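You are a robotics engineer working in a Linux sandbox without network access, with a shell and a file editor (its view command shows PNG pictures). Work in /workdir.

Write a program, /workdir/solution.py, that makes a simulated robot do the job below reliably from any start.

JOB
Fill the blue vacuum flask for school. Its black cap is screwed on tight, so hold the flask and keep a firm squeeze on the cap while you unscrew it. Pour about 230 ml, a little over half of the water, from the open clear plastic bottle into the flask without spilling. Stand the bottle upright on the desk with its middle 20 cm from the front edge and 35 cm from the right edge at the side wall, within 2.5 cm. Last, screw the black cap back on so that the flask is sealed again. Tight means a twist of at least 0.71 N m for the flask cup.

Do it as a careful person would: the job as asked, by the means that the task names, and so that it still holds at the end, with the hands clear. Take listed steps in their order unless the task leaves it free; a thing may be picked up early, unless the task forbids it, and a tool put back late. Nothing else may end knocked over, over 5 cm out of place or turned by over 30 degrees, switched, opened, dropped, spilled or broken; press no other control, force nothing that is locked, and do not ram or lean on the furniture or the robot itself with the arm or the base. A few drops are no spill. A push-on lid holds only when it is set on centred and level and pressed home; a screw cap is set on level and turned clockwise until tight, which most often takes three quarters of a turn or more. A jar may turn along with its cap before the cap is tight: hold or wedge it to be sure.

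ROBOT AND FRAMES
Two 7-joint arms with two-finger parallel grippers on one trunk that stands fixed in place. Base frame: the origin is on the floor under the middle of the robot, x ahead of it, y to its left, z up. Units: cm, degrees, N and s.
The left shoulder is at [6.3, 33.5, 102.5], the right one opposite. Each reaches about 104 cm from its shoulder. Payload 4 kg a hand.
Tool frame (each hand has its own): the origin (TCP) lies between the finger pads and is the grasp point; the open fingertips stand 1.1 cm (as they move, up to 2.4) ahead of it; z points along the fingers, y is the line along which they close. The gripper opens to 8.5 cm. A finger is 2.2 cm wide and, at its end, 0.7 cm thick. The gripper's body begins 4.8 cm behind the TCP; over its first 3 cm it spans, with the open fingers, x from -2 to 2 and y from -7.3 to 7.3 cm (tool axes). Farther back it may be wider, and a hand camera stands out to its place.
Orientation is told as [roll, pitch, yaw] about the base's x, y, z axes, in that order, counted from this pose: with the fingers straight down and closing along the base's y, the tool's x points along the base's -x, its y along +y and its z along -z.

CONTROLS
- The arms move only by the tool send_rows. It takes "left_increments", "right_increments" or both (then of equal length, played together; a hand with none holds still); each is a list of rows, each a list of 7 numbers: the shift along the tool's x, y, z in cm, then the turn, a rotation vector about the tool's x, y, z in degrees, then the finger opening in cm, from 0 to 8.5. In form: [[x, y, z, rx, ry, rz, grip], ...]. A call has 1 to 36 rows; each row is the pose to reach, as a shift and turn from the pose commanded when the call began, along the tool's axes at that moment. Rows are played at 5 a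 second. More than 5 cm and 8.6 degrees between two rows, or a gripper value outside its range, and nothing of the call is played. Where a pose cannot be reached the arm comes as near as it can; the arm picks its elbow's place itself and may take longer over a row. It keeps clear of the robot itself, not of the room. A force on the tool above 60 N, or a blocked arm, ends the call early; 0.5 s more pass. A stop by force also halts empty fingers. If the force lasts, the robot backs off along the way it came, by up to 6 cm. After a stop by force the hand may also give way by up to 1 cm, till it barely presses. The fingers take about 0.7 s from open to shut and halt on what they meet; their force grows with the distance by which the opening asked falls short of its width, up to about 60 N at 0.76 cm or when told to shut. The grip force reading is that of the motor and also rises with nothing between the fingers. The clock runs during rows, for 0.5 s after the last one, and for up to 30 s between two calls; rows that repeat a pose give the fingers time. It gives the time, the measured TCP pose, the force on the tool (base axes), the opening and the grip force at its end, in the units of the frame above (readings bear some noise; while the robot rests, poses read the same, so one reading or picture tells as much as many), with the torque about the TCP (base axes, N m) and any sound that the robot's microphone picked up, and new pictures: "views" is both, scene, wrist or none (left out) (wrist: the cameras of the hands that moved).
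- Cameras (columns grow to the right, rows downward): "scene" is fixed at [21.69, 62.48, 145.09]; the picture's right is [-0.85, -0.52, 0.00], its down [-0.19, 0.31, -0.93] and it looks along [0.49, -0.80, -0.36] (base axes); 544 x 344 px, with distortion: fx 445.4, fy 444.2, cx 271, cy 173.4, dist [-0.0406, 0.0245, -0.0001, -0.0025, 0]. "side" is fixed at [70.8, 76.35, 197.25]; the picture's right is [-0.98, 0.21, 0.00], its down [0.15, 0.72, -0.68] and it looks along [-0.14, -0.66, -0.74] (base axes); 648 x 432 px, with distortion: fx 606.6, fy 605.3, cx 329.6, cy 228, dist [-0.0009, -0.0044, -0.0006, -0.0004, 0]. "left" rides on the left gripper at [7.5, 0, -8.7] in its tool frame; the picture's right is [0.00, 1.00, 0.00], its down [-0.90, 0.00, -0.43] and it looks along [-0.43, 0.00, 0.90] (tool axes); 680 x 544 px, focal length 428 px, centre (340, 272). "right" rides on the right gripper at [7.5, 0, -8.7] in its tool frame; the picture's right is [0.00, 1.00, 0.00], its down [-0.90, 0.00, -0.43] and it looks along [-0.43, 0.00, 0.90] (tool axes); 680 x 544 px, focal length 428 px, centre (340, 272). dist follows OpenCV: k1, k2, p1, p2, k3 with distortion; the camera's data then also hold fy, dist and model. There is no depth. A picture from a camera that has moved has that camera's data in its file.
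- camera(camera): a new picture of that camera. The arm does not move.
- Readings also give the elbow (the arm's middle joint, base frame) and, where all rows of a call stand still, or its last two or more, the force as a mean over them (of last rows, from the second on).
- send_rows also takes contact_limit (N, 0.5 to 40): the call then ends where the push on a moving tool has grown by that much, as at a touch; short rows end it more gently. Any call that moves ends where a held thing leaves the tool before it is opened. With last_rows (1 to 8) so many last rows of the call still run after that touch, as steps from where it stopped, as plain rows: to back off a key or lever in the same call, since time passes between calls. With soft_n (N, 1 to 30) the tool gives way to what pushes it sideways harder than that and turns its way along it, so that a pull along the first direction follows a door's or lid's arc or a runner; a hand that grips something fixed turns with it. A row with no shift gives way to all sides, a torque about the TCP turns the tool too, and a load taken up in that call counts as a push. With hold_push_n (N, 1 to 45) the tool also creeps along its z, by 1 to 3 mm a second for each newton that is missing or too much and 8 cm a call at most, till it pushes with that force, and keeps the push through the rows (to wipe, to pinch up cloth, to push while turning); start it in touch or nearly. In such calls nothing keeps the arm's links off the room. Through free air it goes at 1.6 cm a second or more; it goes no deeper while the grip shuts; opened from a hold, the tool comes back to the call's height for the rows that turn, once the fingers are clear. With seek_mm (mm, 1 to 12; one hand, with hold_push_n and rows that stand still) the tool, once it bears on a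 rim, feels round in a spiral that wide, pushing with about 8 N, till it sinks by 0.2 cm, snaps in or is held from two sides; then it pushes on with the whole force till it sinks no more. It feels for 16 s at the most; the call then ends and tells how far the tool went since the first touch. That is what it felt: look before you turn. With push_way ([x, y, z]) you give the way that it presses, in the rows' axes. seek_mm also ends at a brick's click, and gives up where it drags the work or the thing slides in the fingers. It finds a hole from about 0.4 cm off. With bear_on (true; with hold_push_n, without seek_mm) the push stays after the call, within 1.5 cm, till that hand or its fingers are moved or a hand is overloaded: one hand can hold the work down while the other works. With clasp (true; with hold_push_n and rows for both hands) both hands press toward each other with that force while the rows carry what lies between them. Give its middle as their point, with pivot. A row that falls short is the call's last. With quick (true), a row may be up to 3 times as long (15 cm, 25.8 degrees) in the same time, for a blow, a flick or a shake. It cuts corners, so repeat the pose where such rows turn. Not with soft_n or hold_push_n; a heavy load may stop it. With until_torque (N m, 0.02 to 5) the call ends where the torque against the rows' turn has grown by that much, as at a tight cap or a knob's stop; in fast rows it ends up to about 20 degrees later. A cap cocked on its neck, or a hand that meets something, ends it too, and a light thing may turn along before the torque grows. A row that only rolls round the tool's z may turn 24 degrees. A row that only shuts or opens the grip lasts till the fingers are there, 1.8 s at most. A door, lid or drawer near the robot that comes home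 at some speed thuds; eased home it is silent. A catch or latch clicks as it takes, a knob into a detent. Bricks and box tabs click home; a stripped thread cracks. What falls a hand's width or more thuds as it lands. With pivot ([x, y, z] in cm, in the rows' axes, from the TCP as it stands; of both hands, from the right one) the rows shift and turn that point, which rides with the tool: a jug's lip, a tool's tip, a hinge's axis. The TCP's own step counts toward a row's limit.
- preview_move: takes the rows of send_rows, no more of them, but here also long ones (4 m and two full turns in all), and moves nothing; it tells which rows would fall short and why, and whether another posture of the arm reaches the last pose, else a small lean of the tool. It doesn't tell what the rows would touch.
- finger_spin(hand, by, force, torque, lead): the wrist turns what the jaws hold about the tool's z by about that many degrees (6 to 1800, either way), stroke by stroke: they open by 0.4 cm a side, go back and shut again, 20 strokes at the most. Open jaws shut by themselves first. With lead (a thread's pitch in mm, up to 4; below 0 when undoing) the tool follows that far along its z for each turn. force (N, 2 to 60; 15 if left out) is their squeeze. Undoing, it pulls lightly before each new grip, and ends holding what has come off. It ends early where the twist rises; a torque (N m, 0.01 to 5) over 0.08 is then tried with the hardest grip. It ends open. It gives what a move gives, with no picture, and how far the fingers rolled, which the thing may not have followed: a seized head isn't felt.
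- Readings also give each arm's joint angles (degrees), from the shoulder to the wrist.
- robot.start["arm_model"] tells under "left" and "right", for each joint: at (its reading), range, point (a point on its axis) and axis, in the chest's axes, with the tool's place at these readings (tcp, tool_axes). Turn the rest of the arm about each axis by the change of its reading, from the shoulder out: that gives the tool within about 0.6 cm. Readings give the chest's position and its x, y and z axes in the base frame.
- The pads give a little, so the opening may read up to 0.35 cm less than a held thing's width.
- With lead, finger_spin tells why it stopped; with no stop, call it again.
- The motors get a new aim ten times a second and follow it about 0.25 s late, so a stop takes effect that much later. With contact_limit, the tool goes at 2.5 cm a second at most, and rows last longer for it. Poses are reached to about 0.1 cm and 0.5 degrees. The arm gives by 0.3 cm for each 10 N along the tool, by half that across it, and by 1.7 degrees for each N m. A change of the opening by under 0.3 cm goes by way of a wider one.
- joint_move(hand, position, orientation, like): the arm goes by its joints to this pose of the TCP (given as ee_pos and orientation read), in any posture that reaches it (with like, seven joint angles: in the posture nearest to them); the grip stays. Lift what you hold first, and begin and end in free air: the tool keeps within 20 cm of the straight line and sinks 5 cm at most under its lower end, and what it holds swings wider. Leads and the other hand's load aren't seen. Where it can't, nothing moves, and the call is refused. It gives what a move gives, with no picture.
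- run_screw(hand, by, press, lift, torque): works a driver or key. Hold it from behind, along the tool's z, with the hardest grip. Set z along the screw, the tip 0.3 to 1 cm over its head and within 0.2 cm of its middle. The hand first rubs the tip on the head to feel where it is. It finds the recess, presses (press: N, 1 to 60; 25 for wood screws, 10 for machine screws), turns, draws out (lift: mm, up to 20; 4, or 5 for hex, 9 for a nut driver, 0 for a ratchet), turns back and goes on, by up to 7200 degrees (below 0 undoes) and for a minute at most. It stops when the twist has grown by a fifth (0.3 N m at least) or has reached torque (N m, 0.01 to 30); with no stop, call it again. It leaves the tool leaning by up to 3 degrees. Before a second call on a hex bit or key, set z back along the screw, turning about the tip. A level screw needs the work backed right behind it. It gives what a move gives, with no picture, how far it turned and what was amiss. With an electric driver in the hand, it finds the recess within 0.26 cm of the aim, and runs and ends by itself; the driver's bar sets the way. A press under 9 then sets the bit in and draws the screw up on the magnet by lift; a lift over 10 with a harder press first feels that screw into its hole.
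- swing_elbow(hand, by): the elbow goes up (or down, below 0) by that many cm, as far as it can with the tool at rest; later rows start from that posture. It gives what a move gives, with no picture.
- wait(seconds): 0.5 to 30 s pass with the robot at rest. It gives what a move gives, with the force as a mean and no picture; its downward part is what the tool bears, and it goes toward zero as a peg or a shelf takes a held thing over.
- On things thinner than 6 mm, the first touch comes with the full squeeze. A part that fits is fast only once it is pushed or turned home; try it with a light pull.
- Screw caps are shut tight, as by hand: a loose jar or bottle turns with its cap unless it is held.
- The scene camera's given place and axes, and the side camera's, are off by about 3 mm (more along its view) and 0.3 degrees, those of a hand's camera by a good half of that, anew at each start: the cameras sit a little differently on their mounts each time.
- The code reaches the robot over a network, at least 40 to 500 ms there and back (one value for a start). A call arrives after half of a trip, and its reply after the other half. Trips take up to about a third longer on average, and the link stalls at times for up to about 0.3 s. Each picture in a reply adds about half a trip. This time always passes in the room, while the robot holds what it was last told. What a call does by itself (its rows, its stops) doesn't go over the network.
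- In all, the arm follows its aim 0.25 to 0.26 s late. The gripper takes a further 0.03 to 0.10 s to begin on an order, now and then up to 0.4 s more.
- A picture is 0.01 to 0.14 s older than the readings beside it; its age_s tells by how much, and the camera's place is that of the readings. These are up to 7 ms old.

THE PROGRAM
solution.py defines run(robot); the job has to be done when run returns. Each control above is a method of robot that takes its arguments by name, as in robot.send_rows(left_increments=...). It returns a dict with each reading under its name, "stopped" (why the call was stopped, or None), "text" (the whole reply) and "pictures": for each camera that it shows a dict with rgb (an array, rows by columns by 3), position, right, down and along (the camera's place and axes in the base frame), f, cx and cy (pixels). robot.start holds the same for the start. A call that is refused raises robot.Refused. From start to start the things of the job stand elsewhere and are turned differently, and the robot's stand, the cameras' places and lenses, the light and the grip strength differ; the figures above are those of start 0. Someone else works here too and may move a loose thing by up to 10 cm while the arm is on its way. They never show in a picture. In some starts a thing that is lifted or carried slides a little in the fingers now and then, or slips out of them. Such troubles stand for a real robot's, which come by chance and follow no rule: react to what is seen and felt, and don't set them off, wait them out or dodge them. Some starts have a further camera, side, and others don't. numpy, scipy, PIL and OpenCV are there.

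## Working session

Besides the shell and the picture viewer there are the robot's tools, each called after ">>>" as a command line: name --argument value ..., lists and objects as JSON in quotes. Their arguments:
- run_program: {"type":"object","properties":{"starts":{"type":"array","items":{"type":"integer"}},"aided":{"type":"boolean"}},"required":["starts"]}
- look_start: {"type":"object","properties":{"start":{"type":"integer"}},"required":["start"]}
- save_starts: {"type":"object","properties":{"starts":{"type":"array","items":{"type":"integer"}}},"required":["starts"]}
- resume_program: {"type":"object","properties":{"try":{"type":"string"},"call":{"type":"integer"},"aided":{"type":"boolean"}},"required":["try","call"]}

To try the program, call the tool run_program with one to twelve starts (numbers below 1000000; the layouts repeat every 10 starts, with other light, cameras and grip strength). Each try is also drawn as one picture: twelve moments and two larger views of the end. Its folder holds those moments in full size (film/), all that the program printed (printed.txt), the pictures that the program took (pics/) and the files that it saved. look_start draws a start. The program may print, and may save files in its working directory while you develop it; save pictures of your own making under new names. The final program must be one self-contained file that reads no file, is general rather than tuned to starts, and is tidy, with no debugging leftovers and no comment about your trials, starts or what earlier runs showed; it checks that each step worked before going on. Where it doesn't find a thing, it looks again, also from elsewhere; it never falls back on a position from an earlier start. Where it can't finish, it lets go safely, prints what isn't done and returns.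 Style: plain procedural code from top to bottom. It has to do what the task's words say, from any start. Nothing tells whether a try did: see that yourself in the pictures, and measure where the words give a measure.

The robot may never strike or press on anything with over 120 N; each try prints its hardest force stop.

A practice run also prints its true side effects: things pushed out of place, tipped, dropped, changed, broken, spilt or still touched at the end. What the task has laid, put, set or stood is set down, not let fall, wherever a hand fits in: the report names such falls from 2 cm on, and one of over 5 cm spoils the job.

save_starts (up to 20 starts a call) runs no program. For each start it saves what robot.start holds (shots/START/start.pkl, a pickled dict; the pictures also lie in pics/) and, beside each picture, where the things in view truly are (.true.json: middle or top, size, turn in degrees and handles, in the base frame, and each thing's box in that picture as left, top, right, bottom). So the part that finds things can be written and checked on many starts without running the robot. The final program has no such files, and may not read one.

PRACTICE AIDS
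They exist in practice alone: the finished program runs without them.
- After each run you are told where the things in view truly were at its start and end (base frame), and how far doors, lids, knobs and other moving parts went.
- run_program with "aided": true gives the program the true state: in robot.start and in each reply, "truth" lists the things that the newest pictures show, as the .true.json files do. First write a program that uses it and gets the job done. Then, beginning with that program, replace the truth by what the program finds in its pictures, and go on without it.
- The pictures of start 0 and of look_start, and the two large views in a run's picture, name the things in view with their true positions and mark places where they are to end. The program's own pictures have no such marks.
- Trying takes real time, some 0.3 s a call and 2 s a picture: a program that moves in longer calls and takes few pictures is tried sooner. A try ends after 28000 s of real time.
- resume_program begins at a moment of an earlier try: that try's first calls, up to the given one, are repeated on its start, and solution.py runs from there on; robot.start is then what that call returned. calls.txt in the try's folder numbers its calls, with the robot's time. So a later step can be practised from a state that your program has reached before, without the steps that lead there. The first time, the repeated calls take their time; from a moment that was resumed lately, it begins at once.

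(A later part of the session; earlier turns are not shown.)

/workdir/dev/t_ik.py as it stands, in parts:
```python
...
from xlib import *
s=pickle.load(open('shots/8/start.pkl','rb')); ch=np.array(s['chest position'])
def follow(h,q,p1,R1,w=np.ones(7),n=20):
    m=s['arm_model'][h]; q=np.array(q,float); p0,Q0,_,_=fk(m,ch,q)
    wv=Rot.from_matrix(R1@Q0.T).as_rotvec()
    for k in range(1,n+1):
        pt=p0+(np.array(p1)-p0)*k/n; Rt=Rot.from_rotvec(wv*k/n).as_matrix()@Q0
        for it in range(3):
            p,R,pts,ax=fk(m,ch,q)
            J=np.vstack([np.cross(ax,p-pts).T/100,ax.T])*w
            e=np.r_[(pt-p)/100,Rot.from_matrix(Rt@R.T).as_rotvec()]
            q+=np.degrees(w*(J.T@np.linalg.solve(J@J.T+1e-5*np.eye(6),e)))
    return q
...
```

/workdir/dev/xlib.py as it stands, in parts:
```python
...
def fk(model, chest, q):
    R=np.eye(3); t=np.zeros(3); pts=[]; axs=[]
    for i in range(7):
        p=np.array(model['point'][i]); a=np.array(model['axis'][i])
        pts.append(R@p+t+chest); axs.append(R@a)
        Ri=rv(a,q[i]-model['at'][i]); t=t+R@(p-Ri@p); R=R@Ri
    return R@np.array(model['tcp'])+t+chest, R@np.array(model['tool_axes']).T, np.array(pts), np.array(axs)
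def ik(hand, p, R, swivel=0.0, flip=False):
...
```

```bash
mkdir -p /workdir/src && cd /workdir && cat > src/a_head.py <<'E'
"""Fills the vacuum flask from the water bottle, stands the bottle at its place and seals the flask.

Lengths are in cm, angles in degrees, forces in N, all in the robot's base frame.
A pose is [x, y, z, yaw, pitch, tilt, roll]: the fingers head towards yaw and dip by pitch with the
camera uppermost; tilt leans the hand about its level heading and roll turns it about the fingers.
"""
import cv2
import numpy as np
from scipy.optimize import minimize
from scipy.spatial.transform import Rotation

# The job
POUR_ML = 230.0
GOAL_FROM_FRONT, GOAL_FROM_RIGHT = 20.0, 35.0
SEAL_TORQUE = 0.71

# The things; heights count from the desk top, outlines are (height, radius) pairs
DESK_Z = 78.0
DESK_FREE_DEPTH, DESK_WIDTH, CLUTTER_HEIGHT = 31.0, 135.0, 15.0
FLASK_RADIUS, FLASK_RIM = 3.8, 25.3
CAP_RADIUS, CAP_HEIGHT, CAP_SEAT = 3.65, 6.6, 19.9
BOTTLE_RADIUS, BOTTLE_HEIGHT, LIP_RADIUS = 3.2, 21.3, 1.2
BULK = {'flask': [(3.9, 26.6)], 'bottle': [(3.3, 15.5), (1.9, 21.4)], 'cap': [(4.5, 7.4)],
        'mug': [(7.5, 9.6)], 'lid': [(1.8, 1.5)]}

# The grasps
OPEN, SHUT = 8.5, 0.0
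CAP_GRIP_HEIGHT, BOTTLE_GRIP_HEIGHT = 4.0, 12.0
STANDOFF = 10.0
TRAVEL_Z = DESK_Z + 40.0
CAP_CARRY_Z = DESK_Z + FLASK_RIM + CAP_GRIP_HEIGHT + 2.5

# The robot
SIDE = {'left': 1, 'right': -1}
OTHER = {'left': 'right', 'right': 'left'}
SHOULDER = np.array([6.0, 33.0, 102.5])
UPPER_ARM, FOREARM, WRIST_TO_TCP = 42.1, 31.45, 30.95
MAST_XY, MAST_RADIUS = np.array([-6.0, 0.0]), 5.0
HAND_BALLS = np.array(
    [[0, s * y, z, r] for s in (-1, 1) for y, z, r in [(4.7, 0.1, 1.2), (4.9, -1.8, 1.3), (5.1, -4.2, 2.2), (4.9, -7.2, 2.4)]]
    + [[5.6, s * 2.4, -14.3, 2.6] for s in (-1, 1)]
    + [[8.0, 0, -9.6, 2.4], [5.0, 0, -9.6, 2.2], [-3.6, 0, -10.0, 2.4], [0, 0, -8.5, 3.8], [0, 0, -12.5, 4.1],
       [0, 0, -17.0, 4.6], [0, 0, -22.0, 4.6], [0, 0, -26.5, 4.7], [0, 0, -31.0, 5.4]])
UP = np.array([0.0, 0.0, 1.0])
LEVEL_TOOL = np.array([[0.0, 0.0, 1.0], [0.0, -1.0, 0.0], [1.0, 0.0, 0.0]])
DOWNWARD_TOOL = np.diag([-1.0, 1.0, -1.0])


class Setback(Exception):
    """A step did not work; the scene has to be looked at anew."""


class Stuck(Exception):
    """The job cannot be finished."""


E
cat > src/b_kin.py <<'E'
# ---------------------------------------------------------------- poses and arms

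def norm(v):
    return np.linalg.norm(v, axis=-1)


def unit(v):
    return v / np.maximum(norm(v), 1e-9)[..., None]


def heading(yaw):
    return np.stack([np.cos(np.radians(yaw)), np.sin(np.radians(yaw))], -1)


def spin(axis, angle):
    """Rotation matrices about one axis."""
    k = np.cross(np.eye(3), axis)
    a = np.radians(angle)[..., None, None]
    return np.eye(3) + np.sin(a) * k + (1 - np.cos(a)) * (k @ k)


def pose_at(xy, z, yaw, pitch, tilt=0.0, roll=0.0):
    xy = np.asarray(xy, float)
    return np.stack(np.broadcast_arrays(xy[..., 0], xy[..., 1], z, yaw, pitch, tilt, roll), -1)


def changed(pose, **values):
    pose = pose.copy()
    for name, value in values.items():
        pose[..., ('x', 'y', 'z', 'yaw', 'pitch', 'tilt', 'roll').index(name)] = value
    return pose


def shifted(pose, shift):
    pose = pose.copy()
    pose[..., :np.shape(shift)[-1]] += shift
    return pose


def load_axes(pose):
    """Axes of a thing that was gripped upright: ahead, left and along its own axis."""
    return spin(UP, pose[..., 3]) @ spin([1, 0, 0], pose[..., 5])


def tool_axes(pose):
    return load_axes(pose) @ spin([0, 1, 0], pose[..., 4]) @ LEVEL_TOOL @ spin(UP, pose[..., 6])


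def backed(pose, distance=STANDOFF):
    return shifted(pose, -distance * tool_axes(pose)[..., 2])


def between(start, end, cm, deg):
    """Poses from start (left out) to end, in steps of at most cm and deg."""
    way = end - start
    steps = max(1, int(np.ceil(max(np.max(norm(way[..., :3])) / cm, np.max(np.abs(way[..., 3:]).sum(-1)) / deg))))
    return [start + way * k / steps for k in range(1, steps + 1)]


def read_arms(start):
    """The arm models in the base frame."""
    chest, axes = np.array(start['chest position']), np.array(start['chest axes'])
    return {hand: {'at': np.array(m['at']), 'range': np.array(m['range']),
                   'point': chest + np.array(m['point']) @ axes, 'axis': unit(np.array(m['axis']) @ axes),
                   'tcp': chest + np.array(m['tcp']) @ axes, 'tool': (np.array(m['tool_axes']) @ axes).T}
            for hand, m in start['arm_model'].items() if hand in SIDE}


def chain(arm, joints):
    """TCP, tool axes, joint points and joint axes for rows of joint angles."""
    turn, shift = np.tile(np.eye(3), (len(joints), 1, 1)), np.zeros((len(joints), 3))
    points, axes = [], []
    for i in range(7):
        points.append(turn @ arm['point'][i] + shift)
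        axes.append(turn @ arm['axis'][i])
        turn = turn @ spin(arm['axis'][i], joints[:, i] - arm['at'][i])
        shift = points[-1] - turn @ arm['point'][i]
    return turn @ arm['tcp'] + shift, turn @ arm['tool'], np.stack(points, 1), np.stack(axes, 1)


def follow(arm, joints, pose):
    """Joint angles after the least joint motion to a nearby pose, and how far short they fall."""
    wanted = tool_axes(pose)
    for _ in range(2):
        tcp, tool, points, axes = chain(arm, joints)
        jacobian = np.concatenate([np.cross(axes, tcp[:, None] - points) / 100, axes], -1)
        error = np.concatenate([(pose[:, :3] - tcp) / 100, np.cross(tool, wanted, axis=1).sum(-1) / 2], -1)
        damped = jacobian.transpose(0, 2, 1) @ jacobian + 1e-4 * np.eye(6)
        joints = joints + np.degrees((jacobian @ np.linalg.solve(damped, error[..., None]))[..., 0])
    return joints, 100 * norm(error[:, :3]) + 30 * norm(error[:, 3:])


def postures(hand, pose, swivel, flip):
    """Joint angles for poses, with the elbow swung aside from its highest place and the wrist flipped or not."""
    mirror = np.array([1.0, SIDE[hand], 1.0])
    tool = tool_axes(pose) * mirror * mirror[:, None]
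    to_wrist = pose[:, :3] * mirror - WRIST_TO_TCP * tool[:, :, 2] - SHOULDER
    span = np.clip(norm(to_wrist), UPPER_ARM - FOREARM + 1, UPPER_ARM + FOREARM - 0.1)[:, None]
    along = unit(to_wrist)
    above = unit(UP - along * along[:, 2:])
    outward = above * heading(swivel)[:, :1] + np.cross(above, along) * heading(swivel)[:, 1:]
    reach = (UPPER_ARM ** 2 - FOREARM ** 2 + span ** 2) / (2 * span)
    elbow = reach * along + np.sqrt(UPPER_ARM ** 2 - reach ** 2) * outward
    upper, fore = unit(elbow), unit(span * along - elbow)
    hinge = unit(np.cross(upper, fore))

    def ball_joint(matrix, flipped):
        bend = np.degrees(np.arccos(np.clip(matrix[:, 2, 2], -1, 1)))
        sign = np.where((matrix[:, 0, 2] < 0) != flipped, -1.0, 1.0)
        return (np.degrees(np.arctan2(sign * matrix[:, 1, 2], sign * matrix[:, 0, 2])), sign * bend,
                np.degrees(np.arctan2(sign * matrix[:, 2, 1], -sign * matrix[:, 2, 0])))

    q1, q2, q3 = ball_joint(np.stack([np.cross(hinge, upper), hinge, upper], -1), False)
    q5, q6, q7 = ball_joint(np.stack([np.cross(hinge, fore), hinge, fore], 1) @ tool * [-1, -1, 1], flip)
    return np.stack([-q1, q2, q3, np.degrees(np.arccos((upper * fore).sum(-1))), q5, q6, q7], -1)


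def arm_balls(arm, joints):
    """Balls (x, y, z, radius) that cover the hand and the arm."""
    tcp, tool, points, _ = chain(arm, joints)
    shoulder, elbow, wrist = points[:, 1:2], points[:, 3:4], points[:, 5:6]
    share = np.array([0.0, 0.2, 0.4, 0.6, 0.8])[:, None]
    centres = np.concatenate([tcp[:, None] + HAND_BALLS[:, :3] @ tool.transpose(0, 2, 1),
                              elbow + (wrist - elbow) * share, shoulder + (elbow - shoulder) * share,
                              shoulder - 12 * UP], 1)
    radii = np.concatenate([HAND_BALLS[:, 3], [7.0, 5.5, 5.0, 5.0, 5.0], [6.5, 5.5, 5.5, 5.5, 5.5], [5.5]])
    return np.concatenate([centres, np.broadcast_to(radii[:, None], (len(joints), len(radii), 1))], -1)


def load_balls(load, pose):
    """Balls that cover the thing in the hand."""
    sizes = np.array([(-0.7, 4.5)] if load == 'cap' else [(-9.5, 3.6), (-6, 3.5), (-2.5, 3.5), (1, 3.4), (4.5, 2.5), (8, 1.9)])
    axis = load_axes(pose)[:, None, :, 2]
    return np.concatenate([pose[:, None, :3] + axis * sizes[:, :1], np.ones((len(pose), 1, 1)) * sizes[:, 1:]], -1)


E
cat > src/c_plan.py <<'E'
# ---------------------------------------------------------------- planning
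# A bundle is a dict of arrays with one row for each way of doing a step that is still in the running.

def on_desk(job, xy):
    """Distances from the desk's front edge and from its right edge."""
    return (np.asarray(xy)[..., :2] - job['corner']) @ job['desk_axes'].T


def from_desk(job, depth, across):
    return job['corner'] + np.stack(np.broadcast_arrays(depth, across), -1) @ job['desk_axes']


def gap_to_prism(sideways, above):
    return np.hypot(np.maximum(sideways, 0), np.maximum(above, 0)) + np.minimum(np.maximum(sideways, above), 0)


def gap_between(balls, others):
    a, b = balls[..., :3], others[..., :3]
    square = (a * a).sum(-1)[..., None] + (b * b).sum(-1)[..., None, :] - 2 * a @ np.swapaxes(b, -1, -2)
    return (np.sqrt(np.maximum(square, 0)) - balls[..., 3:] - others[..., None, :, 3]).min((-1, -2))


def gap_to_room(job, balls, skip=()):
    """How far each set of balls stays from the desk, the wall, the mast and the things."""
    xy, height = balls[..., :2], balls[..., 2] - DESK_Z
    depth, across = np.moveaxis(on_desk(job, xy), -1, 0)
    gaps = [across - 3.0, norm(xy - MAST_XY) - MAST_RADIUS, gap_to_prism(DESK_FREE_DEPTH - depth, height - CLUTTER_HEIGHT)]
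    if 'desk' not in skip:
        gaps.append(height + 1.5)
    for name, place in job['things'].items():
        if name not in skip:
            distance = norm(xy - place)
            gaps += [gap_to_prism(distance - radius, height - top) for radius, top in BULK[name]]
    return (np.min(gaps, 0) - balls[..., 3]).min(-1)


def joint_room(arm, joints):
    """The joints' distance from their limits, on the scale of a gap in cm."""
    low = np.maximum(arm['range'][:, 0], [-180, -180, -180, 14, -180, -180, -180])
    return np.minimum(joints - low, arm['range'][:, 1] - joints).min(-1) / 3


def rows_of(bundle, index):
    return {name: values[index] for name, values in bundle.items()}


def redraw(job, bundle, count, **ranges):
    """Multiplies the more promising ways and gives each new values drawn from the ranges."""
    size = len(bundle['cost'])
    if size:
        weight = 1 / (3 + bundle['cost'] - bundle['cost'].min())
        bundle = rows_of(bundle, job['dice'].choice(size, count, p=weight / weight.sum()))
    return {**bundle, **{name: job['dice'].uniform(low, high, count if size else 0) for name, (low, high) in ranges.items()}}


def fresh_bundle(job, hand, count):
    """Ways for one hand while the other stays where it is."""
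    other = arm_balls(job['arms'][OTHER[hand]], joints_now(job, OTHER[hand]))
    return {'cost': np.zeros(count), 'other': np.repeat(other, count, 0)}


def enter(job, hand, bundle, pose):
    """Starts each way at its pose in some posture, if the arm gets there freely from where it is."""
    arm, count = job['arms'][hand], len(pose)
    joints = postures(hand, pose, job['dice'].uniform(-50, 50, count), job['dice'].random(count) < 0.3)
    joints, short = follow(arm, joints, pose)
    bundle = rows_of({**bundle, 'pose': pose, 'joints': joints, 'posture': joints}, (short < 1) & (joint_room(arm, joints) > 2))
    room = swing_room(job, hand, bundle['joints'], bundle['other'])
    bundle['cost'] = bundle['cost'] + np.maximum(5 - room, 0) ** 2 + np.abs(bundle['joints'] - joints_now(job, hand)).max(-1) / 100
    return rows_of(bundle, room > 1.5)


def swing_room(job, hand, joints, other):
    """The least gap while the arm goes straight by its joints from where it is to each posture."""
    now = joints_now(job, hand)
    sweep = [arm_balls(job['arms'][hand], now + (joints - now) * share) for share in np.linspace(0.1, 1, 10)]
    return np.min([np.minimum(gap_to_room(job, balls), gap_between(balls, other)) for balls in sweep], 0)


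def extend(job, hand, bundle, poses, skip=(), load=None, load_skip=()):
    """Carries each way on through the poses; drops those that come too near anything and prices the rest."""
    if not len(bundle['cost']):
        return bundle
    arm, joints, at = job['arms'][hand], bundle['joints'], bundle['pose']
    room, rush = np.full(len(joints), 9.0), np.zeros(len(joints))
    for key in poses:
        for pose in between(at, key, 5.0, 14.0):
            moved, short = follow(arm, joints, pose)
            rush = np.maximum(rush, np.abs(moved - joints).max(-1))
            joints = moved
            balls = arm_balls(arm, joints)
            gaps = [room, gap_to_room(job, balls, (*skip, load)), gap_between(balls, bundle['other']) - 0.5,
                    joint_room(arm, joints), np.where(short < 2.5, 9, 0)]
            if load:
                balls = load_balls(load, pose)
                gaps += [gap_to_room(job, balls, (*load_skip, load, 'desk')), gap_between(balls, bundle['other'])]
            room = np.min(gaps, 0)
        at = key
    cost = bundle['cost'] + np.maximum(5 - room, 0) ** 2 + np.maximum(rush - 20, 0) / 2
    return rows_of({**bundle, 'pose': at, 'joints': joints, 'cost': cost}, (room > job['least_gap']) & (rush < 45))


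def best_way(bundles):
    """The cheapest way over both hands, as one row with its hand; None if there is none."""
    ways = [{**rows_of(b, np.argmin(b['cost'])), 'hand': hand} for hand, b in bundles.items() if len(b['cost'])]
    return min(ways, key=lambda way: way['cost'], default=None)


def side_grasp(xy, z, yaw, pitch, look_pitch):
    """Entry, standoff and grasp for taking an upright thing from the side."""
    grasp = pose_at(xy, z, yaw, pitch)
    return changed(backed(grasp), z=TRAVEL_Z, pitch=look_pitch), backed(grasp), grasp


def hold_poses(flask, way):
    return side_grasp(flask, DESK_Z + way['hold_height'], way['hold_yaw'], way['hold_pitch'], way['hold_look'])


def cap_poses(flask, way):
    """Entry, standoff and grasp for the cap on the flask, at the anticlockwise end of a stroke."""
    grasp = pose_at(flask, DESK_Z + CAP_SEAT + CAP_GRIP_HEIGHT, way['cap_yaw'], way['cap_pitch'])
    return changed(backed(grasp), z=TRAVEL_Z), backed(grasp), grasp


def spot_pose(spot, way):
    return pose_at(spot, DESK_Z + CAP_GRIP_HEIGHT, way['spot_yaw'], way['cap_pitch'])


def plan_hold(job, holder, count):
    flask = job['things']['flask']
    ways = redraw(job, fresh_bundle(job, holder, 1), count, hold_yaw=(-100, 100), hold_pitch=(4, 24),
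                  hold_height=(8, 12), hold_look=(18, 40))
    ways = enter(job, holder, ways, hold_poses(flask, ways)[0])
    ways = extend(job, holder, ways, hold_poses(flask, ways)[1:2])
    ways = extend(job, holder, ways, hold_poses(flask, ways)[2:], skip=['flask'])
    if len(ways['cost']):
        ways['hold_posture'], ways['other'] = ways['posture'], arm_balls(job['arms'][holder], ways['joints'])
    return ways


def plan_cap(job, hand, count, keep_free):
    """Ways for one hand to turn the cap and move it between flask and desk while the other holds the flask."""
    flask = job['things']['flask']
    ways = redraw(job, plan_hold(job, OTHER[hand], count), 2 * count, cap_yaw=(-70, 130), cap_pitch=(36, 80), stroke=(45, 100))
    if not len(ways['cost']):
        return ways
    ways['cost'] = ways['cost'] + 400 / ways['stroke']
    ways = enter(job, hand, ways, cap_poses(flask, ways)[0])
    _, near, grasp = cap_poses(flask, ways)
    swung = changed(grasp, yaw=ways['cap_yaw'] - ways['stroke'])
    ways = extend(job, hand, ways, [near, grasp, swung, grasp, changed(grasp, z=CAP_CARRY_Z)], skip=['flask'])
    ways = redraw(job, ways, 4 * count, spot_yaw=(-100, 100), spot_bearing=(0, 360), spot_distance=(12, 30))
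    if 'cap' in job['things']:
        ways['spot'] = np.tile(job['things']['cap'], (len(ways['cost']), 1))
    else:
        ways['spot'] = flask + heading(ways['spot_bearing']) * ways['spot_distance'][:, None]
        ways = rows_of(ways, spot_room(job, ways['spot'], keep_free) > 2)
        ways['cost'] = ways['cost'] + np.maximum(6 - spot_room(job, ways['spot'], keep_free), 0) + ways['spot_distance'] / 6
    ways['cost'] = ways['cost'] + np.abs(ways['spot_yaw'] - ways['cap_yaw']) / 40
    ways = rows_of(ways, np.argsort(ways['cost'])[:count])
    down = spot_pose(ways['spot'], ways)
    ways = extend(job, hand, ways, [changed(down, z=CAP_CARRY_Z), down], load='cap', load_skip=['flask'])
    near = backed(spot_pose(ways['spot'], ways))
    return extend(job, hand, ways, [near, changed(near, z=TRAVEL_Z)], skip=['cap'])


def spot_room(job, spots, keep_free):
    """How much room the cap would have at these places on the desk."""
    depth, across = np.moveaxis(on_desk(job, spots), -1, 0)
    balls = np.concatenate([spots, np.tile([DESK_Z + 4, 5.0], (len(spots), 1))], -1)[:, None]
    return np.min([depth - 6, across - 20, gap_to_room(job, balls, ['desk']), norm(spots - job['goal']) - 12,
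                   gap_between(balls, keep_free)], 0)


def bottle_poses(bottle, way):
    return side_grasp(bottle, DESK_Z + BOTTLE_GRIP_HEIGHT, way['bottle_yaw'], way['bottle_pitch'], way['bottle_look'])


def goal_poses(goal, way):
    return side_grasp(goal, DESK_Z + BOTTLE_GRIP_HEIGHT, way['goal_yaw'], way['bottle_pitch'], way['bottle_look'])


def pour_pose(flask, way, tilt, mouth=(0.0, 0.0, BOTTLE_HEIGHT - BOTTLE_GRIP_HEIGHT)):
    """The pose that tilts the bottle with its lip over the flask; mouth is given from the TCP in the load's axes."""
    side = np.sign(way['pour_side'])
    aside = np.interp(tilt, [0, 25, 50, 65], [10.5, 5.5, 1.4, 0.7])
    height = np.interp(tilt, [0, 50, 65, 78], [4.5, 4.5, 3.0, 2.0])
    lip = flask - heading(way['pour_yaw'] + 90 * side) * aside
    pose = pose_at(lip, DESK_Z + FLASK_RIM + height, way['pour_yaw'], way['bottle_pitch'], -side * tilt)
    lip_from_tcp = np.array(mouth) + np.multiply.outer(side, [0, LIP_RADIUS, 0])
    return shifted(pose, -(load_axes(pose) @ lip_from_tcp[..., None])[..., 0])


def carry_poses(start, end, lift, bow):
    """Up, across in a bow and down again."""
    z = np.maximum(np.maximum(start[..., 2], end[..., 2]), DESK_Z + BOTTLE_GRIP_HEIGHT + lift)
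    way = (end - start)[..., :2]
    middle = shifted((start + end) / 2, unit(way)[..., ::-1] * [-1, 1] * np.asarray(bow)[..., None])
    return [changed(start, z=z), changed(middle, z=z), changed(end, z=z), end]


def carry_cost(start, end, lift, bow):
    return (norm((end - start)[..., :2]) + np.abs(bow) + np.abs(end - start)[..., 3] / 2) / 15 + lift / 4


def plan_bottle(job, hand, count, pouring):
    """Ways for one hand to take the bottle, pour if that is still to do, and stand it at the goal."""
    flask, bottle, goal = job['things']['flask'], job['things']['bottle'], job['goal']
    ways = redraw(job, fresh_bundle(job, hand, 1), count, bottle_yaw=(-100, 100), bottle_pitch=(0, 14), bottle_look=(18, 40))
    ways = enter(job, hand, ways, bottle_poses(bottle, ways)[0])
    ways = extend(job, hand, ways, bottle_poses(bottle, ways)[1:2])
    ways = extend(job, hand, ways, bottle_poses(bottle, ways)[2:], skip=['bottle'])
    if pouring:
        ways = redraw(job, ways, 2 * count, pour_yaw=(-70, 70), pour_side=(-1, 1), lift_in=(4, 32), bow_in=(-16, 16))
        ways['pour_yaw'] = ways['pour_yaw'] + ways['bottle_yaw']
        ways['cost'] = ways['cost'] + carry_cost(ways['pose'], pour_pose(flask, ways, 0), ways['lift_in'], ways['bow_in'])
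        ways = extend(job, hand, ways, carry_poses(ways['pose'], pour_pose(flask, ways, 0), ways['lift_in'], ways['bow_in']), load='bottle')
        ways = extend(job, hand, ways, [pour_pose(flask, ways, tilt) for tilt in (25, 50, 75, 100, 75, 50, 25, 0)],
                      load='bottle', load_skip=['flask'])
    ways = redraw(job, ways, 2 * count, goal_yaw=(-70, 70), lift_out=(4, 32), bow_out=(-16, 16))
    ways['goal_yaw'] = ways['goal_yaw'] + ways['pose'][:, 3]
    stand = goal_poses(goal, ways)[2]
    ways['cost'] = ways['cost'] + carry_cost(ways['pose'], stand, ways['lift_out'], ways['bow_out'])
    ways = extend(job, hand, ways, carry_poses(ways['pose'], stand, ways['lift_out'], ways['bow_out']), load='bottle')
    return extend(job, hand, ways, goal_poses(goal, ways)[1::-1], skip=['bottle'])


def plan(job, what, planner, *details):
    """The best way by either hand, searching more widely and accepting narrower gaps only when needed."""
    found = []
    for count, gap, good_enough in ((300, 1.2, 25), (900, 1.0, 60), (2000, 0.3, np.inf)):
        job['least_gap'] = gap
        way = best_way({hand: planner(job, hand, count, *details) for hand in SIDE})
        found += [way] if way else []
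        if found and min(way['cost'] for way in found) < good_enough:
            return min(found, key=lambda way: way['cost'])
    raise Stuck(f'there is no free way to {what}')


E
cat > dev/t_plan.py <<'E'
import sys,time,pickle,numpy as np
np.set_printoptions(precision=1,suppress=True,linewidth=170)
for f in 'a_head b_kin c_plan'.split(): exec(open(f'/workdir/src/{f}.py').read())
def joints_now(job,hand): return job['q'][hand][None]
st=pickle.load(open('/workdir/shots/8/start.pkl','rb'))
LAY=[((77.4,8.8),(74.8,-1.1),57,-50,(68,45)),((60,-3.9),(54.6,-23.1),47,-55,(60.5,28.7)),((61.1,-15.1),(80.2,-2.5),57,-50,(67,28)),((77.6,15.9),(74.7,-26.4),52,-50,(76,40)),((64.1,21.8),(56.3,5.6),52,-55,(64,48)),((76.6,22),(70.5,6.4),52,-50,(66,50)),((54.9,21),(54.7,-16.7),47,-50,(67,40)),((62.7,41),(74.3,21.8),52,-50,(64,54.5)),((71.3,16),(63.5,-16.7),52,-50,(65.5,32.7)),((71.8,26),(61.2,-5.2),47,-50,(60.5,35.6))]
def mk(L):
    f,b,x0,y0,m=L
    job={'arms':read_arms(st),'corner':np.array([x0,y0],float),'desk_axes':np.eye(2),'dice':np.random.default_rng(0),'things':{'flask':np.array(f,float),'bottle':np.array(b,float),'mug':np.array(m,float),'lid':np.array([x0+9.,y0+25])}}
    job['goal']=from_desk(job,20.,35.); job['q']={}
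    for h in SIDE:
        p=pose_at([40,30*SIDE[h]],125,-6*SIDE[h],42)[None]; job['q'][h]=follow(job['arms'][h],postures(h,p,np.zeros(1),np.zeros(1,bool)),p)[0][0]
    return job
def show(w,keys): return w['hand']+f" cost {w['cost']:.1f} "+' '.join(f"{k}={np.round(w[k])}" for k in keys)
def test(L):
    job=mk(L); t=time.time()
    w=plan(job,'uncap',plan_cap,np.zeros((1,1,4)))
    print('  open ',show(w,['hold_yaw','hold_pitch','cap_yaw','cap_pitch','stroke','spot','spot_yaw']),f'{time.time()-t:.1f}s'); t=time.time()
    job['things']['cap']=w['spot']
    w=plan(job,'pour',plan_bottle,True)
    print('  pour ',show(w,['bottle_yaw','bottle_pitch','pour_yaw','pour_side','lift_in','bow_in','goal_yaw','lift_out','bow_out']),f'{time.time()-t:.1f}s'); t=time.time()
    job['things']['bottle']=job['goal']
    w=plan(job,'recap',plan_cap,None)
    print('  close',show(w,['hold_yaw','hold_pitch','cap_yaw','cap_pitch','stroke','spot_yaw']),f'{time.time()-t:.1f}s')
if __name__=='__main__':
    print(mk(LAY[0])['q'])
    for i,L in enumerate(LAY):
        print(i,L)
        try: test(L)
        except Stuck as e: print('  STUCK',e)
E
OMP_NUM_THREADS=1 python dev/t_plan.py
```

```text
{'left': array([  3.2, -28. ,   0.3, 106.8,  -2.8,  53.2,   3.8]), 'right': array([  3.2, -27.9,   0.3, 106.8,  -2.8,  53.2,   3.8])}
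0 ((77.4, 8.8), (74.8, -1.1), 57, -50, (68, 45))
  open  right cost 44.1 hold_yaw=-54.0 hold_pitch=15.0 cap_yaw=50.0 cap_pitch=52.0 stroke=53.0 spot=[65. -6.] spot_yaw=-29.0 4.1s
  pour  left cost 74.2 bottle_yaw=18.0 bottle_pitch=13.0 pour_yaw=-22.0 pour_side=0.0 lift_in=19.0 bow_in=7.0 goal_yaw=-4.0 lift_out=6.0 bow_out=2.0 41.9s
  close right cost 17.8 hold_yaw=-40.0 hold_pitch=8.0 cap_yaw=68.0 cap_pitch=37.0 stroke=54.0 spot_yaw=49.0 2.1s
1 ((60, -3.9), (54.6, -23.1), 47, -55, (60.5, 28.7))
  open  left cost 19.0 hold_yaw=-30.0 hold_pitch=8.0 cap_yaw=-3.0 cap_pitch=65.0 stroke=73.0 spot=[69. 11.] spot_yaw=-51.0 2.7s
  pour  right cost 58.6 bottle_yaw=-42.0 bottle_pitch=2.0 pour_yaw=-20.0 pour_side=1.0 lift_in=7.0 bow_in=4.0 goal_yaw=-17.0 lift_out=21.0 bow_out=-4.0 17.0s
  close left cost 17.9 hold_yaw=-23.0 hold_pitch=15.0 cap_yaw=-15.0 cap_pitch=66.0 stroke=53.0 spot_yaw=-49.0 2.5s
2 ((61.1, -15.1), (80.2, -2.5), 57, -50, (67, 28))
  open  left cost 21.6 hold_yaw=-47.0 hold_pitch=4.0 cap_yaw=-10.0 cap_pitch=52.0 stroke=63.0 spot=[70.  2.] spot_yaw=-70.0 1.9s
  pour  left cost 67.7 bottle_yaw=-67.0 bottle_pitch=14.0 pour_yaw=-54.0 pour_side=-1.0 lift_in=8.0 bow_in=5.0 goal_yaw=-70.0 lift_out=8.0 bow_out=4.0 42.6s
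  close left cost 16.5 hold_yaw=-44.0 hold_pitch=15.0 cap_yaw=-33.0 cap_pitch=58.0 stroke=52.0 spot_yaw=-57.0 2.8s
3 ((77.6, 15.9), (74.7, -26.4), 52, -50, (76, 40))
  open  left cost 21.9 hold_yaw=9.0 hold_pitch=7.0 cap_yaw=13.0 cap_pitch=58.0 stroke=60.0 spot=[62. 32.] spot_yaw=3.0 7.0s
  pour  left cost 44.6 bottle_yaw=-29.0 bottle_pitch=1.0 pour_yaw=-21.0 pour_side=0.0 lift_in=5.0 bow_in=7.0 goal_yaw=-24.0 lift_out=5.0 bow_out=-2.0 22.2s
  close left cost 13.9 hold_yaw=7.0 hold_pitch=6.0 cap_yaw=16.0 cap_pitch=52.0 stroke=79.0 spot_yaw=10.0 1.9s
4 ((64.1, 21.8), (56.3, 5.6), 52, -55, (64, 48))
  open  right cost 20.6 hold_yaw=-43.0 hold_pitch=5.0 cap_yaw=53.0 cap_pitch=49.0 stroke=54.0 spot=[73.  1.] spot_yaw=55.0 8.5s
  pour  right cost 46.5 bottle_yaw=-15.0 bottle_pitch=1.0 pour_yaw=-31.0 pour_side=1.0 lift_in=11.0 bow_in=10.0 goal_yaw=-33.0 lift_out=4.0 bow_out=-7.0 21.2s
  close left cost 12.6 hold_yaw=32.0 hold_pitch=6.0 cap_yaw=2.0 cap_pitch=56.0 stroke=93.0 spot_yaw=-5.0 2.5s
5 ((76.6, 22), (70.5, 6.4), 52, -50, (66, 50))
  open  left cost 34.6 hold_yaw=12.0 hold_pitch=20.0 cap_yaw=36.0 cap_pitch=57.0 stroke=58.0 spot=[61. 32.] spot_yaw=-65.0 5.4s
  pour  left cost 45.1 bottle_yaw=-7.0 bottle_pitch=1.0 pour_yaw=-14.0 pour_side=0.0 lift_in=10.0 bow_in=4.0 goal_yaw=-20.0 lift_out=7.0 bow_out=-0.0 19.9s
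  close left cost 18.8 hold_yaw=26.0 hold_pitch=11.0 cap_yaw=19.0 cap_pitch=55.0 stroke=78.0 spot_yaw=5.0 2.1s
6 ((54.9, 21), (54.7, -16.7), 47, -50, (67, 40))
  open  right cost 15.6 hold_yaw=-59.0 hold_pitch=5.0 cap_yaw=71.0 cap_pitch=53.0 stroke=78.0 spot=[61.  9.] spot_yaw=69.0 9.8s
  pour  right cost 51.1 bottle_yaw=-46.0 bottle_pitch=1.0 pour_yaw=-35.0 pour_side=1.0 lift_in=16.0 bow_in=-1.0 goal_yaw=-12.0 lift_out=5.0 bow_out=0.0 18.6s
  close right cost 19.5 hold_yaw=-63.0 hold_pitch=11.0 cap_yaw=72.0 cap_pitch=51.0 stroke=86.0 spot_yaw=72.0 3.3s
7 ((62.7, 41), (74.3, 21.8), 52, -50, (64, 54.5))
  open  left cost 31.0 hold_yaw=68.0 hold_pitch=18.0 cap_yaw=82.0 cap_pitch=49.0 stroke=60.0 spot=[61. 69.] spot_yaw=-29.0 6.5s
  pour  right cost 47.6 bottle_yaw=16.0 bottle_pitch=2.0 pour_yaw=33.0 pour_side=0.0 lift_in=4.0 bow_in=6.0 goal_yaw=-26.0 lift_out=5.0 bow_out=-4.0 20.7s
  close left cost 15.1 hold_yaw=82.0 hold_pitch=5.0 cap_yaw=-14.0 cap_pitch=49.0 stroke=75.0 spot_yaw=-29.0 2.1s
8 ((71.3, 16), (63.5, -16.7), 52, -50, (65.5, 32.7))
  open  right cost 32.0 hold_yaw=3.0 hold_pitch=10.0 cap_yaw=53.0 cap_pitch=47.0 stroke=51.0 spot=[63.  0.] spot_yaw=35.0 6.5s
  pour  left cost 45.0 bottle_yaw=-7.0 bottle_pitch=1.0 pour_yaw=-0.0 pour_side=1.0 lift_in=5.0 bow_in=-6.0 goal_yaw=-8.0 lift_out=5.0 bow_out=-1.0 17.2s
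  close right cost 27.3 hold_yaw=17.0 hold_pitch=22.0 cap_yaw=61.0 cap_pitch=52.0 stroke=58.0 spot_yaw=61.0 7.8s
9 ((71.8, 26), (61.2, -5.2), 47, -50, (60.5, 35.6))
  open  left cost 37.2 hold_yaw=46.0 hold_pitch=5.0 cap_yaw=47.0 cap_pitch=52.0 stroke=55.0 spot=[64. 53.] spot_yaw=-43.0 5.9s
  pour  right cost 47.6 bottle_yaw=-28.0 bottle_pitch=0.0 pour_yaw=-14.0 pour_side=1.0 lift_in=9.0 bow_in=-4.0 goal_yaw=-37.0 lift_out=5.0 bow_out=2.0 19.7s
  close left cost 33.3 hold_yaw=52.0 hold_pitch=10.0 cap_yaw=54.0 cap_pitch=55.0 stroke=49.0 spot_yaw=-26.0 7.3s
```

```bash
cd /workdir && cat > dev/t_plan2.py <<'E'
exec(open('/workdir/dev/t_plan.py').read().split("if __name__")[0])
_ext=extend
def extend(job,hand,b,poses,**k):
    if not len(b['cost']): return b
    b=dict(b); b['c0']=b['cost']; n=len(b['cost']); r=_ext(job,hand,b,poses,**k)
    r['log']=np.c_[r['log'],r['cost']-r['c0']] if 'log' in r else np.c_[r['c0'],r['cost']-r['c0']]
    if VERB: print('     ',hand,n,'->',len(r['cost']))
    return r
VERB=0
for i in (0,1,2,3,7,8,9):
    job=mk(LAY[i]); job['least_gap']=1.0
    for h in SIDE:
        VERB=i in(0,2)
        w=best_way({h:plan_bottle(job,h,600,True)})
        if w: print(i,show(w,['bottle_yaw','bottle_pitch','pour_yaw','pour_side','lift_in','bow_in','goal_yaw','lift_out','bow_out']),w['log'],w['posture'])
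        VERB=0
        w=best_way({h:plan_cap(job,h,600,np.zeros((1,1,4)))})
        if w: print(i,show(w,['hold_yaw','hold_pitch','cap_yaw','cap_pitch','stroke','spot','spot_yaw']),w['log'])
E
OMP_NUM_THREADS=1 python dev/t_plan2.py
```

```text
      left 325 -> 86
      left 86 -> 41
      left 1200 -> 262
      left 262 -> 30
      left 1200 -> 96
      left 96 -> 29
0 left cost 69.2 bottle_yaw=22.0 bottle_pitch=3.0 pour_yaw=43.0 pour_side=-0.0 lift_in=18.0 bow_in=14.0 goal_yaw=-2.0 lift_out=27.0 bow_out=-11.0 [ 0.8  2.3 10.  10.8 15.9 10.8  0. ] [ 45.7  43.9 -16.9  38.4  60.4  86.4 -75.4]
      right 248 -> 139
      right 139 -> 38
      right 1200 -> 177
      right 177 -> 11
      right 1200 -> 231
      right 231 -> 49
0 right cost 73.4 bottle_yaw=13.0 bottle_pitch=3.0 pour_yaw=3.0 pour_side=1.0 lift_in=24.0 bow_in=-10.0 goal_yaw=-28.0 lift_out=9.0 bow_out=0.0 [ 7.8  0.  13.8 13.8 15.9 10.8  0. ] [ 82.1  22.8  66.3  95.  -23.7  16.3   2.5]
0 right cost 35.5 hold_yaw=-57.0 hold_pitch=14.0 cap_yaw=49.0 cap_pitch=41.0 stroke=61.0 spot=[65. -6.] spot_yaw=20.0 [0.7 2.  4.6 8.3 5.  0. ]
1 left cost 56.3 bottle_yaw=-58.0 bottle_pitch=0.0 pour_yaw=-38.0 pour_side=1.0 lift_in=12.0 bow_in=9.0 goal_yaw=-10.0 lift_out=20.0 bow_out=1.0 [ 0.6  2.1  2.1 10.7 15.4 10.7  2.6] [ -3.4  19.8 -56.  104.2   7.1  -3.   10.6]
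1 left cost 24.3 hold_yaw=-27.0 hold_pitch=5.0 cap_yaw=-12.0 cap_pitch=73.0 stroke=59.0 spot=[68. 12.] spot_yaw=-29.0 [1.  0.  0.  1.7 5.1 5.1]
1 right cost 62.6 bottle_yaw=-51.0 bottle_pitch=2.0 pour_yaw=-35.0 pour_side=0.0 lift_in=24.0 bow_in=15.0 goal_yaw=-20.0 lift_out=6.0 bow_out=-7.0 [ 1.5  0.   0.  10.7 15.8 10.7 12.2] [  46.9   20.5   -9.8   78.6 -127.3  -98.1   72. ]
1 right cost 57.1 hold_yaw=16.0 hold_pitch=18.0 cap_yaw=1.0 cap_pitch=59.0 stroke=65.0 spot=[70. 11.] spot_yaw=23.0 [ 1.   0.   0.  14.4 14.  14.9]
      left 290 -> 88
      left 88 -> 82
      left 1200 -> 350
      left 350 -> 31
      left 1200 -> 143
      left 143 -> 18
2 left cost 58.5 bottle_yaw=-39.0 bottle_pitch=2.0 pour_yaw=-46.0 pour_side=-1.0 lift_in=21.0 bow_in=12.0 goal_yaw=-57.0 lift_out=7.0 bow_out=9.0 [ 0.6  0.4  2.  10.8 15.8 10.8  7.5] [ -7.4  29.5 -39.9  74.    5.5  28.5  15.8]
2 left cost 22.1 hold_yaw=-47.0 hold_pitch=13.0 cap_yaw=-14.0 cap_pitch=62.0 stroke=72.0 spot=[71.  4.] spot_yaw=-61.0 [4.  0.  0.  3.3 1.2 0. ]
      right 231 -> 80
      right 80 -> 80
      right 1200 -> 265
      right 265 -> 19
      right 1200 -> 67
      right 67 -> 5
2 right cost 67.0 bottle_yaw=-19.0 bottle_pitch=1.0 pour_yaw=9.0 pour_side=-0.0 lift_in=8.0 bow_in=-10.0 goal_yaw=-50.0 lift_out=10.0 bow_out=12.0 [ 1.4  0.   0.  10.7 15.5 12.4 15.3] [ 29.6  45.3 -44.1  61.7 -80.8 -84.5  85. ]
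2 right cost 33.5 hold_yaw=-19.0 hold_pitch=10.0 cap_yaw=6.0 cap_pitch=55.0 stroke=77.0 spot=[70.  1.] spot_yaw=2.0 [ 1.3  0.   0.   2.4  3.4 14.2]
3 left cost 46.8 bottle_yaw=-25.0 bottle_pitch=0.0 pour_yaw=-47.0 pour_side=1.0 lift_in=8.0 bow_in=-3.0 goal_yaw=-50.0 lift_out=6.0 bow_out=-5.0 [ 1.   0.   0.  10.7 15.4 10.7  0. ] [ 30.9  41.8 -44.3  66.8 -85.2 -46.9 100. ]
3 left cost 20.2 hold_yaw=4.0 hold_pitch=7.0 cap_yaw=23.0 cap_pitch=54.0 stroke=70.0 spot=[62. 32.] spot_yaw=-33.0 [0.8 0.  1.5 0.2 3.2 0.3]
3 right cost 51.7 bottle_yaw=-49.0 bottle_pitch=2.0 pour_yaw=-8.0 pour_side=0.0 lift_in=10.0 bow_in=4.0 goal_yaw=-42.0 lift_out=5.0 bow_out=-9.0 [ 2.   0.   2.3 10.7 15.6 10.7  0. ] [ 68.4  47.8  64.3  67.3  26.4  62.2 -81.5]
3 right cost 30.7 hold_yaw=29.0 hold_pitch=7.0 cap_yaw=61.0 cap_pitch=38.0 stroke=60.0 spot=[63. 31.] spot_yaw=37.0 [0.7 0.  9.9 5.3 1.1 0. ]
7 left cost 50.2 bottle_yaw=36.0 bottle_pitch=3.0 pour_yaw=28.0 pour_side=1.0 lift_in=10.0 bow_in=5.0 goal_yaw=-36.0 lift_out=10.0 bow_out=0.0 [ 0.7  0.   0.1 10.8 15.9 10.8  0.6] [ 74.6  39.5  68.6  73.6  14.4  54.5 -64.8]
7 left cost 37.3 hold_yaw=64.0 hold_pitch=10.0 cap_yaw=-19.0 cap_pitch=38.0 stroke=68.0 spot=[65. 71.] spot_yaw=-12.0 [ 2.3  0.   1.2 14.7  4.1  1.1]
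7 right cost 50.7 bottle_yaw=46.0 bottle_pitch=3.0 pour_yaw=51.0 pour_side=0.0 lift_in=11.0 bow_in=7.0 goal_yaw=-17.0 lift_out=7.0 bow_out=-6.0 [ 0.6  0.2  0.9 10.8 15.9 10.8  0. ] [ 25.3  34.  -18.5  57.2   3.9  39.9   8.1]
8 left cost 44.7 bottle_yaw=-65.0 bottle_pitch=1.0 pour_yaw=-34.0 pour_side=0.0 lift_in=7.0 bow_in=-1.0 goal_yaw=-32.0 lift_out=4.0 bow_out=1.0 [ 0.7  0.   0.  10.7 15.5 10.7  0. ] [-18.6  35.3 -67.1  85.7  -3.4  23.1  40.9]
8 left cost 62.6 hold_yaw=7.0 hold_pitch=19.0 cap_yaw=24.0 cap_pitch=64.0 stroke=63.0 spot=[61. -6.] spot_yaw=-78.0 [ 1.2  0.   4.  14.7 10.6 14.5]
8 right cost 47.3 bottle_yaw=-48.0 bottle_pitch=2.0 pour_yaw=-16.0 pour_side=0.0 lift_in=4.0 bow_in=14.0 goal_yaw=-29.0 lift_out=5.0 bow_out=-15.0 [ 1.4  0.   0.  10.7 15.8 10.7  0. ] [  41.    34.6  -19.9   57.8   62.2  102.  -100.5]
9 left cost 47.1 bottle_yaw=3.0 bottle_pitch=0.0 pour_yaw=-38.0 pour_side=0.0 lift_in=6.0 bow_in=1.0 goal_yaw=-34.0 lift_out=8.0 bow_out=2.0 [ 1.2  0.   0.  10.7 15.4 10.7  0.1] [  57.6   20.    -8.1   80.9 -122.   -66.9   93.5]
9 left cost 41.1 hold_yaw=44.0 hold_pitch=6.0 cap_yaw=51.0 cap_pitch=58.0 stroke=59.0 spot=[61. 52.] spot_yaw=-46.0 [ 3.9  0.  14.1  5.5  1.2  0. ]
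9 right cost 47.6 bottle_yaw=-27.0 bottle_pitch=2.0 pour_yaw=-22.0 pour_side=0.0 lift_in=12.0 bow_in=0.0 goal_yaw=-35.0 lift_out=4.0 bow_out=3.0 [ 2.2  0.   0.  10.7 15.6 10.7  0. ] [ 48.1  28.1 -22.5  70.7  64.2  91.1 -99.1]
```

```bash
cd /workdir && python - <<'E'
import re
s=open('src/c_plan.py').read()
s=s.replace("[10.5, 5.5, 1.4, 0.7]","[13.5, 7.5, 2.5, 0.7]")
s=s.replace("""(25, 50, 75, 100, 75, 50, 25, 0)],
                      load='bottle', load_skip=['flask'])""","""(25, 50, 75, 100, 75, 50, 25, 0)],
                      skip=['flask'], load='bottle', load_skip=['flask'])""")
open('src/c_plan.py','w').write(s)
E
cat > src/d_move.py <<'E'
# ---------------------------------------------------------------- moving

def reading(job, hand, name):
    return np.array(job['reading'][f'{hand}_{name}'], float)


def joints_now(job, hand):
    return reading(job, hand, 'joint angles')[None]


def tool_now(job, hand):
    turn = Rotation.from_euler('xyz', reading(job, hand, 'orientation'), degrees=True)
    return reading(job, hand, 'ee_pos'), turn.as_matrix() @ DOWNWARD_TOOL


def angle_between(axes, others):
    return np.degrees(Rotation.from_matrix(axes.T @ others).magnitude())


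def play(job, hand, poses, grips=None, **options):
    """Plays poses as rows, with one finger opening each if given; tells why it was stopped, or None."""
    grips = [job['grip'][hand]] * len(poses) if grips is None else grips
    for first in range(0, len(poses), 36):
        part, (place, axes) = poses[first:first + 36], job['aim'][hand]
        rows = [[*((pose[:3] - place) @ axes).tolist(),
                 *Rotation.from_matrix(axes.T @ tool_axes(pose)).as_rotvec(degrees=True).tolist(), float(grip)]
                for pose, grip in zip(part, grips[first:])]
        job['reading'] = job['robot'].send_rows(**{f'{hand}_increments': rows}, **options)
        job['pose'][hand], job['grip'][hand] = part[-1], rows[-1][-1]
        job['aim'][hand] = part[-1][:3], tool_axes(part[-1])
        if job['reading']['stopped']:
            take_stock(job, hand, part)
            return job['reading']['stopped']
    return None


def take_stock(job, hand, poses):
    """After a stop, the robot counts on from where its hands are."""
    job['aim'] = {side: tool_now(job, side) for side in SIDE}
    place, axes = job['aim'][hand]
    nearest = min(poses, key=lambda pose: norm(pose[:3] - place) + angle_between(tool_axes(pose), axes) / 2)
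    job['pose'][hand] = np.concatenate([place, nearest[3:]])


def path(start, keys, cm, deg):
    return [pose for before, key in zip([start, *keys], keys) for pose in between(before, key, cm, deg)]


def move(job, hand, keys, cm=3.5, deg=7.5):
    """Goes through free air along the key poses and checks that the hand got there."""
    poses = path(job['pose'][hand], keys, cm, deg)
    stopped = play(job, hand, poses)
    if stopped:
        raise Setback(f'the {hand} hand was stopped: {stopped}')
    place, axes = tool_now(job, hand)
    if norm(place - poses[-1][:3]) > 1.0 or angle_between(axes, tool_axes(poses[-1])) > 4:
        take_stock(job, hand, poses)
        raise Setback(f'the {hand} hand fell short of its aim')


def swing(job, hand, pose, posture):
    """Takes an empty hand to a pose and posture by its joints."""
    turn = Rotation.from_matrix(tool_axes(pose) @ DOWNWARD_TOOL).as_euler('xyz', degrees=True)
    try:
        job['reading'] = job['robot'].joint_move(hand=hand, position=pose[:3].tolist(), orientation=turn.tolist(), like=posture.tolist())
    except job['robot'].Refused as refusal:
        raise Setback(f'the {hand} arm cannot swing there: {refusal}')
    job['pose'][hand], job['aim'][hand] = pose, (pose[:3], tool_axes(pose))
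    if job['reading']['stopped']:
        job['aim'] = {side: tool_now(job, side) for side in SIDE}
        job['pose'][hand] = pose_of(*job['aim'][hand])
        raise Setback(f'the {hand} arm was stopped: {job["reading"]["stopped"]}')


def pose_of(place, axes):
    yaw, tilt, pitch = Rotation.from_matrix(axes @ LEVEL_TOOL.T).as_euler('ZXY', degrees=True)
    return pose_at(place[:2], place[2], yaw, pitch, tilt)


def rest_pose(hand):
    return pose_at([40.0, 30.0 * SIDE[hand]], TRAVEL_Z + 7, -6.0 * SIDE[hand], 42.0)


def rest(job, hand):
    pose = rest_pose(hand)
    swing(job, hand, pose, postures(hand, pose[None], np.zeros(1), False)[0])


def set_fingers(job, hand, opening):
    """Opens or shuts the fingers and gives the gap between them."""
    play(job, hand, [job['pose'][hand]] * 2, [opening] * 2)
    return reading(job, hand, 'finger_gap')


def snap(job, hand):
    return job['robot'].camera(camera=hand)['pictures'][hand]


E
cat > dev/r_survey.py <<'E'
import pickle
def run(robot):
    job={'robot':robot,'reading':robot.start,'arms':read_arms(robot.start),'grip':{h:OPEN for h in SIDE}}
    job['aim']={h:tool_now(job,h) for h in SIDE}; job['pose']={h:pose_of(*job['aim'][h]) for h in SIDE}
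    print({h:job['pose'][h].round().tolist() for h in SIDE}, list(robot.start['pictures']))
    for h in SIDE: rest(job,h)
    pics=[]; truth={}
    for h in SIDE:
        pics.append(snap(job,h))
        move(job,h,[pose_at([52.,11.*SIDE[h]],TRAVEL_Z+4,12.*SIDE[h],50.)])
        r=robot.camera(camera=h); pics.append(r['pictures'][h])
        move(job,h,[rest_pose(h)])
    print(job['reading']['t'],[k for k in r if 'left' not in k and 'right' not in k])
    pickle.dump(pics,open('survey.pkl','wb'))
E
cat src/a_head.py src/b_kin.py src/d_move.py dev/r_survey.py > solution.py
```

```text
(no output)
```

>>> save_starts --starts '[20,21,22,23,24,25,26,27,28,29,30,37]'

```text
shots/20: start.pkl, pics/000_scene.true.json, pics/000_right.true.json, pics/000_left.true.json, pics/000_side.true.json
shots/21: start.pkl, pics/000_scene.true.json, pics/000_right.true.json, pics/000_left.true.json, pics/000_side.true.json
shots/22: start.pkl, pics/000_scene.true.json, pics/000_right.true.json, pics/000_left.true.json, pics/000_side.true.json
shots/23: start.pkl, pics/000_scene.true.json, pics/000_right.true.json, pics/000_left.true.json, pics/000_side.true.json
shots/24: start.pkl, pics/000_scene.true.json, pics/000_right.true.json, pics/000_left.true.json, pics/000_side.true.json
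shots/25: start.pkl, pics/000_scene.true.json, pics/000_right.true.json, pics/000_left.true.json, pics/000_side.true.json
shots/26: start.pkl, pics/000_scene.true.json, pics/000_right.true.json, pics/000_left.true.json, pics/000_side.true.json
shots/27: start.pkl, pics/000_scene.true.json, pics/000_right.true.json, pics/000_left.true.json, pics/000_side.true.json
shots/28: start.pkl, pics/000_scene.true.json, pics/000_right.true.json, pics/000_left.true.json, pics/000_side.true.json
shots/29: start.pkl, pics/000_scene.true.json, pics/000_right.true.json, pics/000_left.true.json, pics/000_side.true.json
shots/30: start.pkl, pics/000_scene.true.json, pics/000_right.true.json, pics/000_left.true.json, pics/000_side.true.json
shots/37: start.pkl, pics/000_scene.true.json, pics/000_right.true.json, pics/000_left.true.json, pics/000_side.true.json
```

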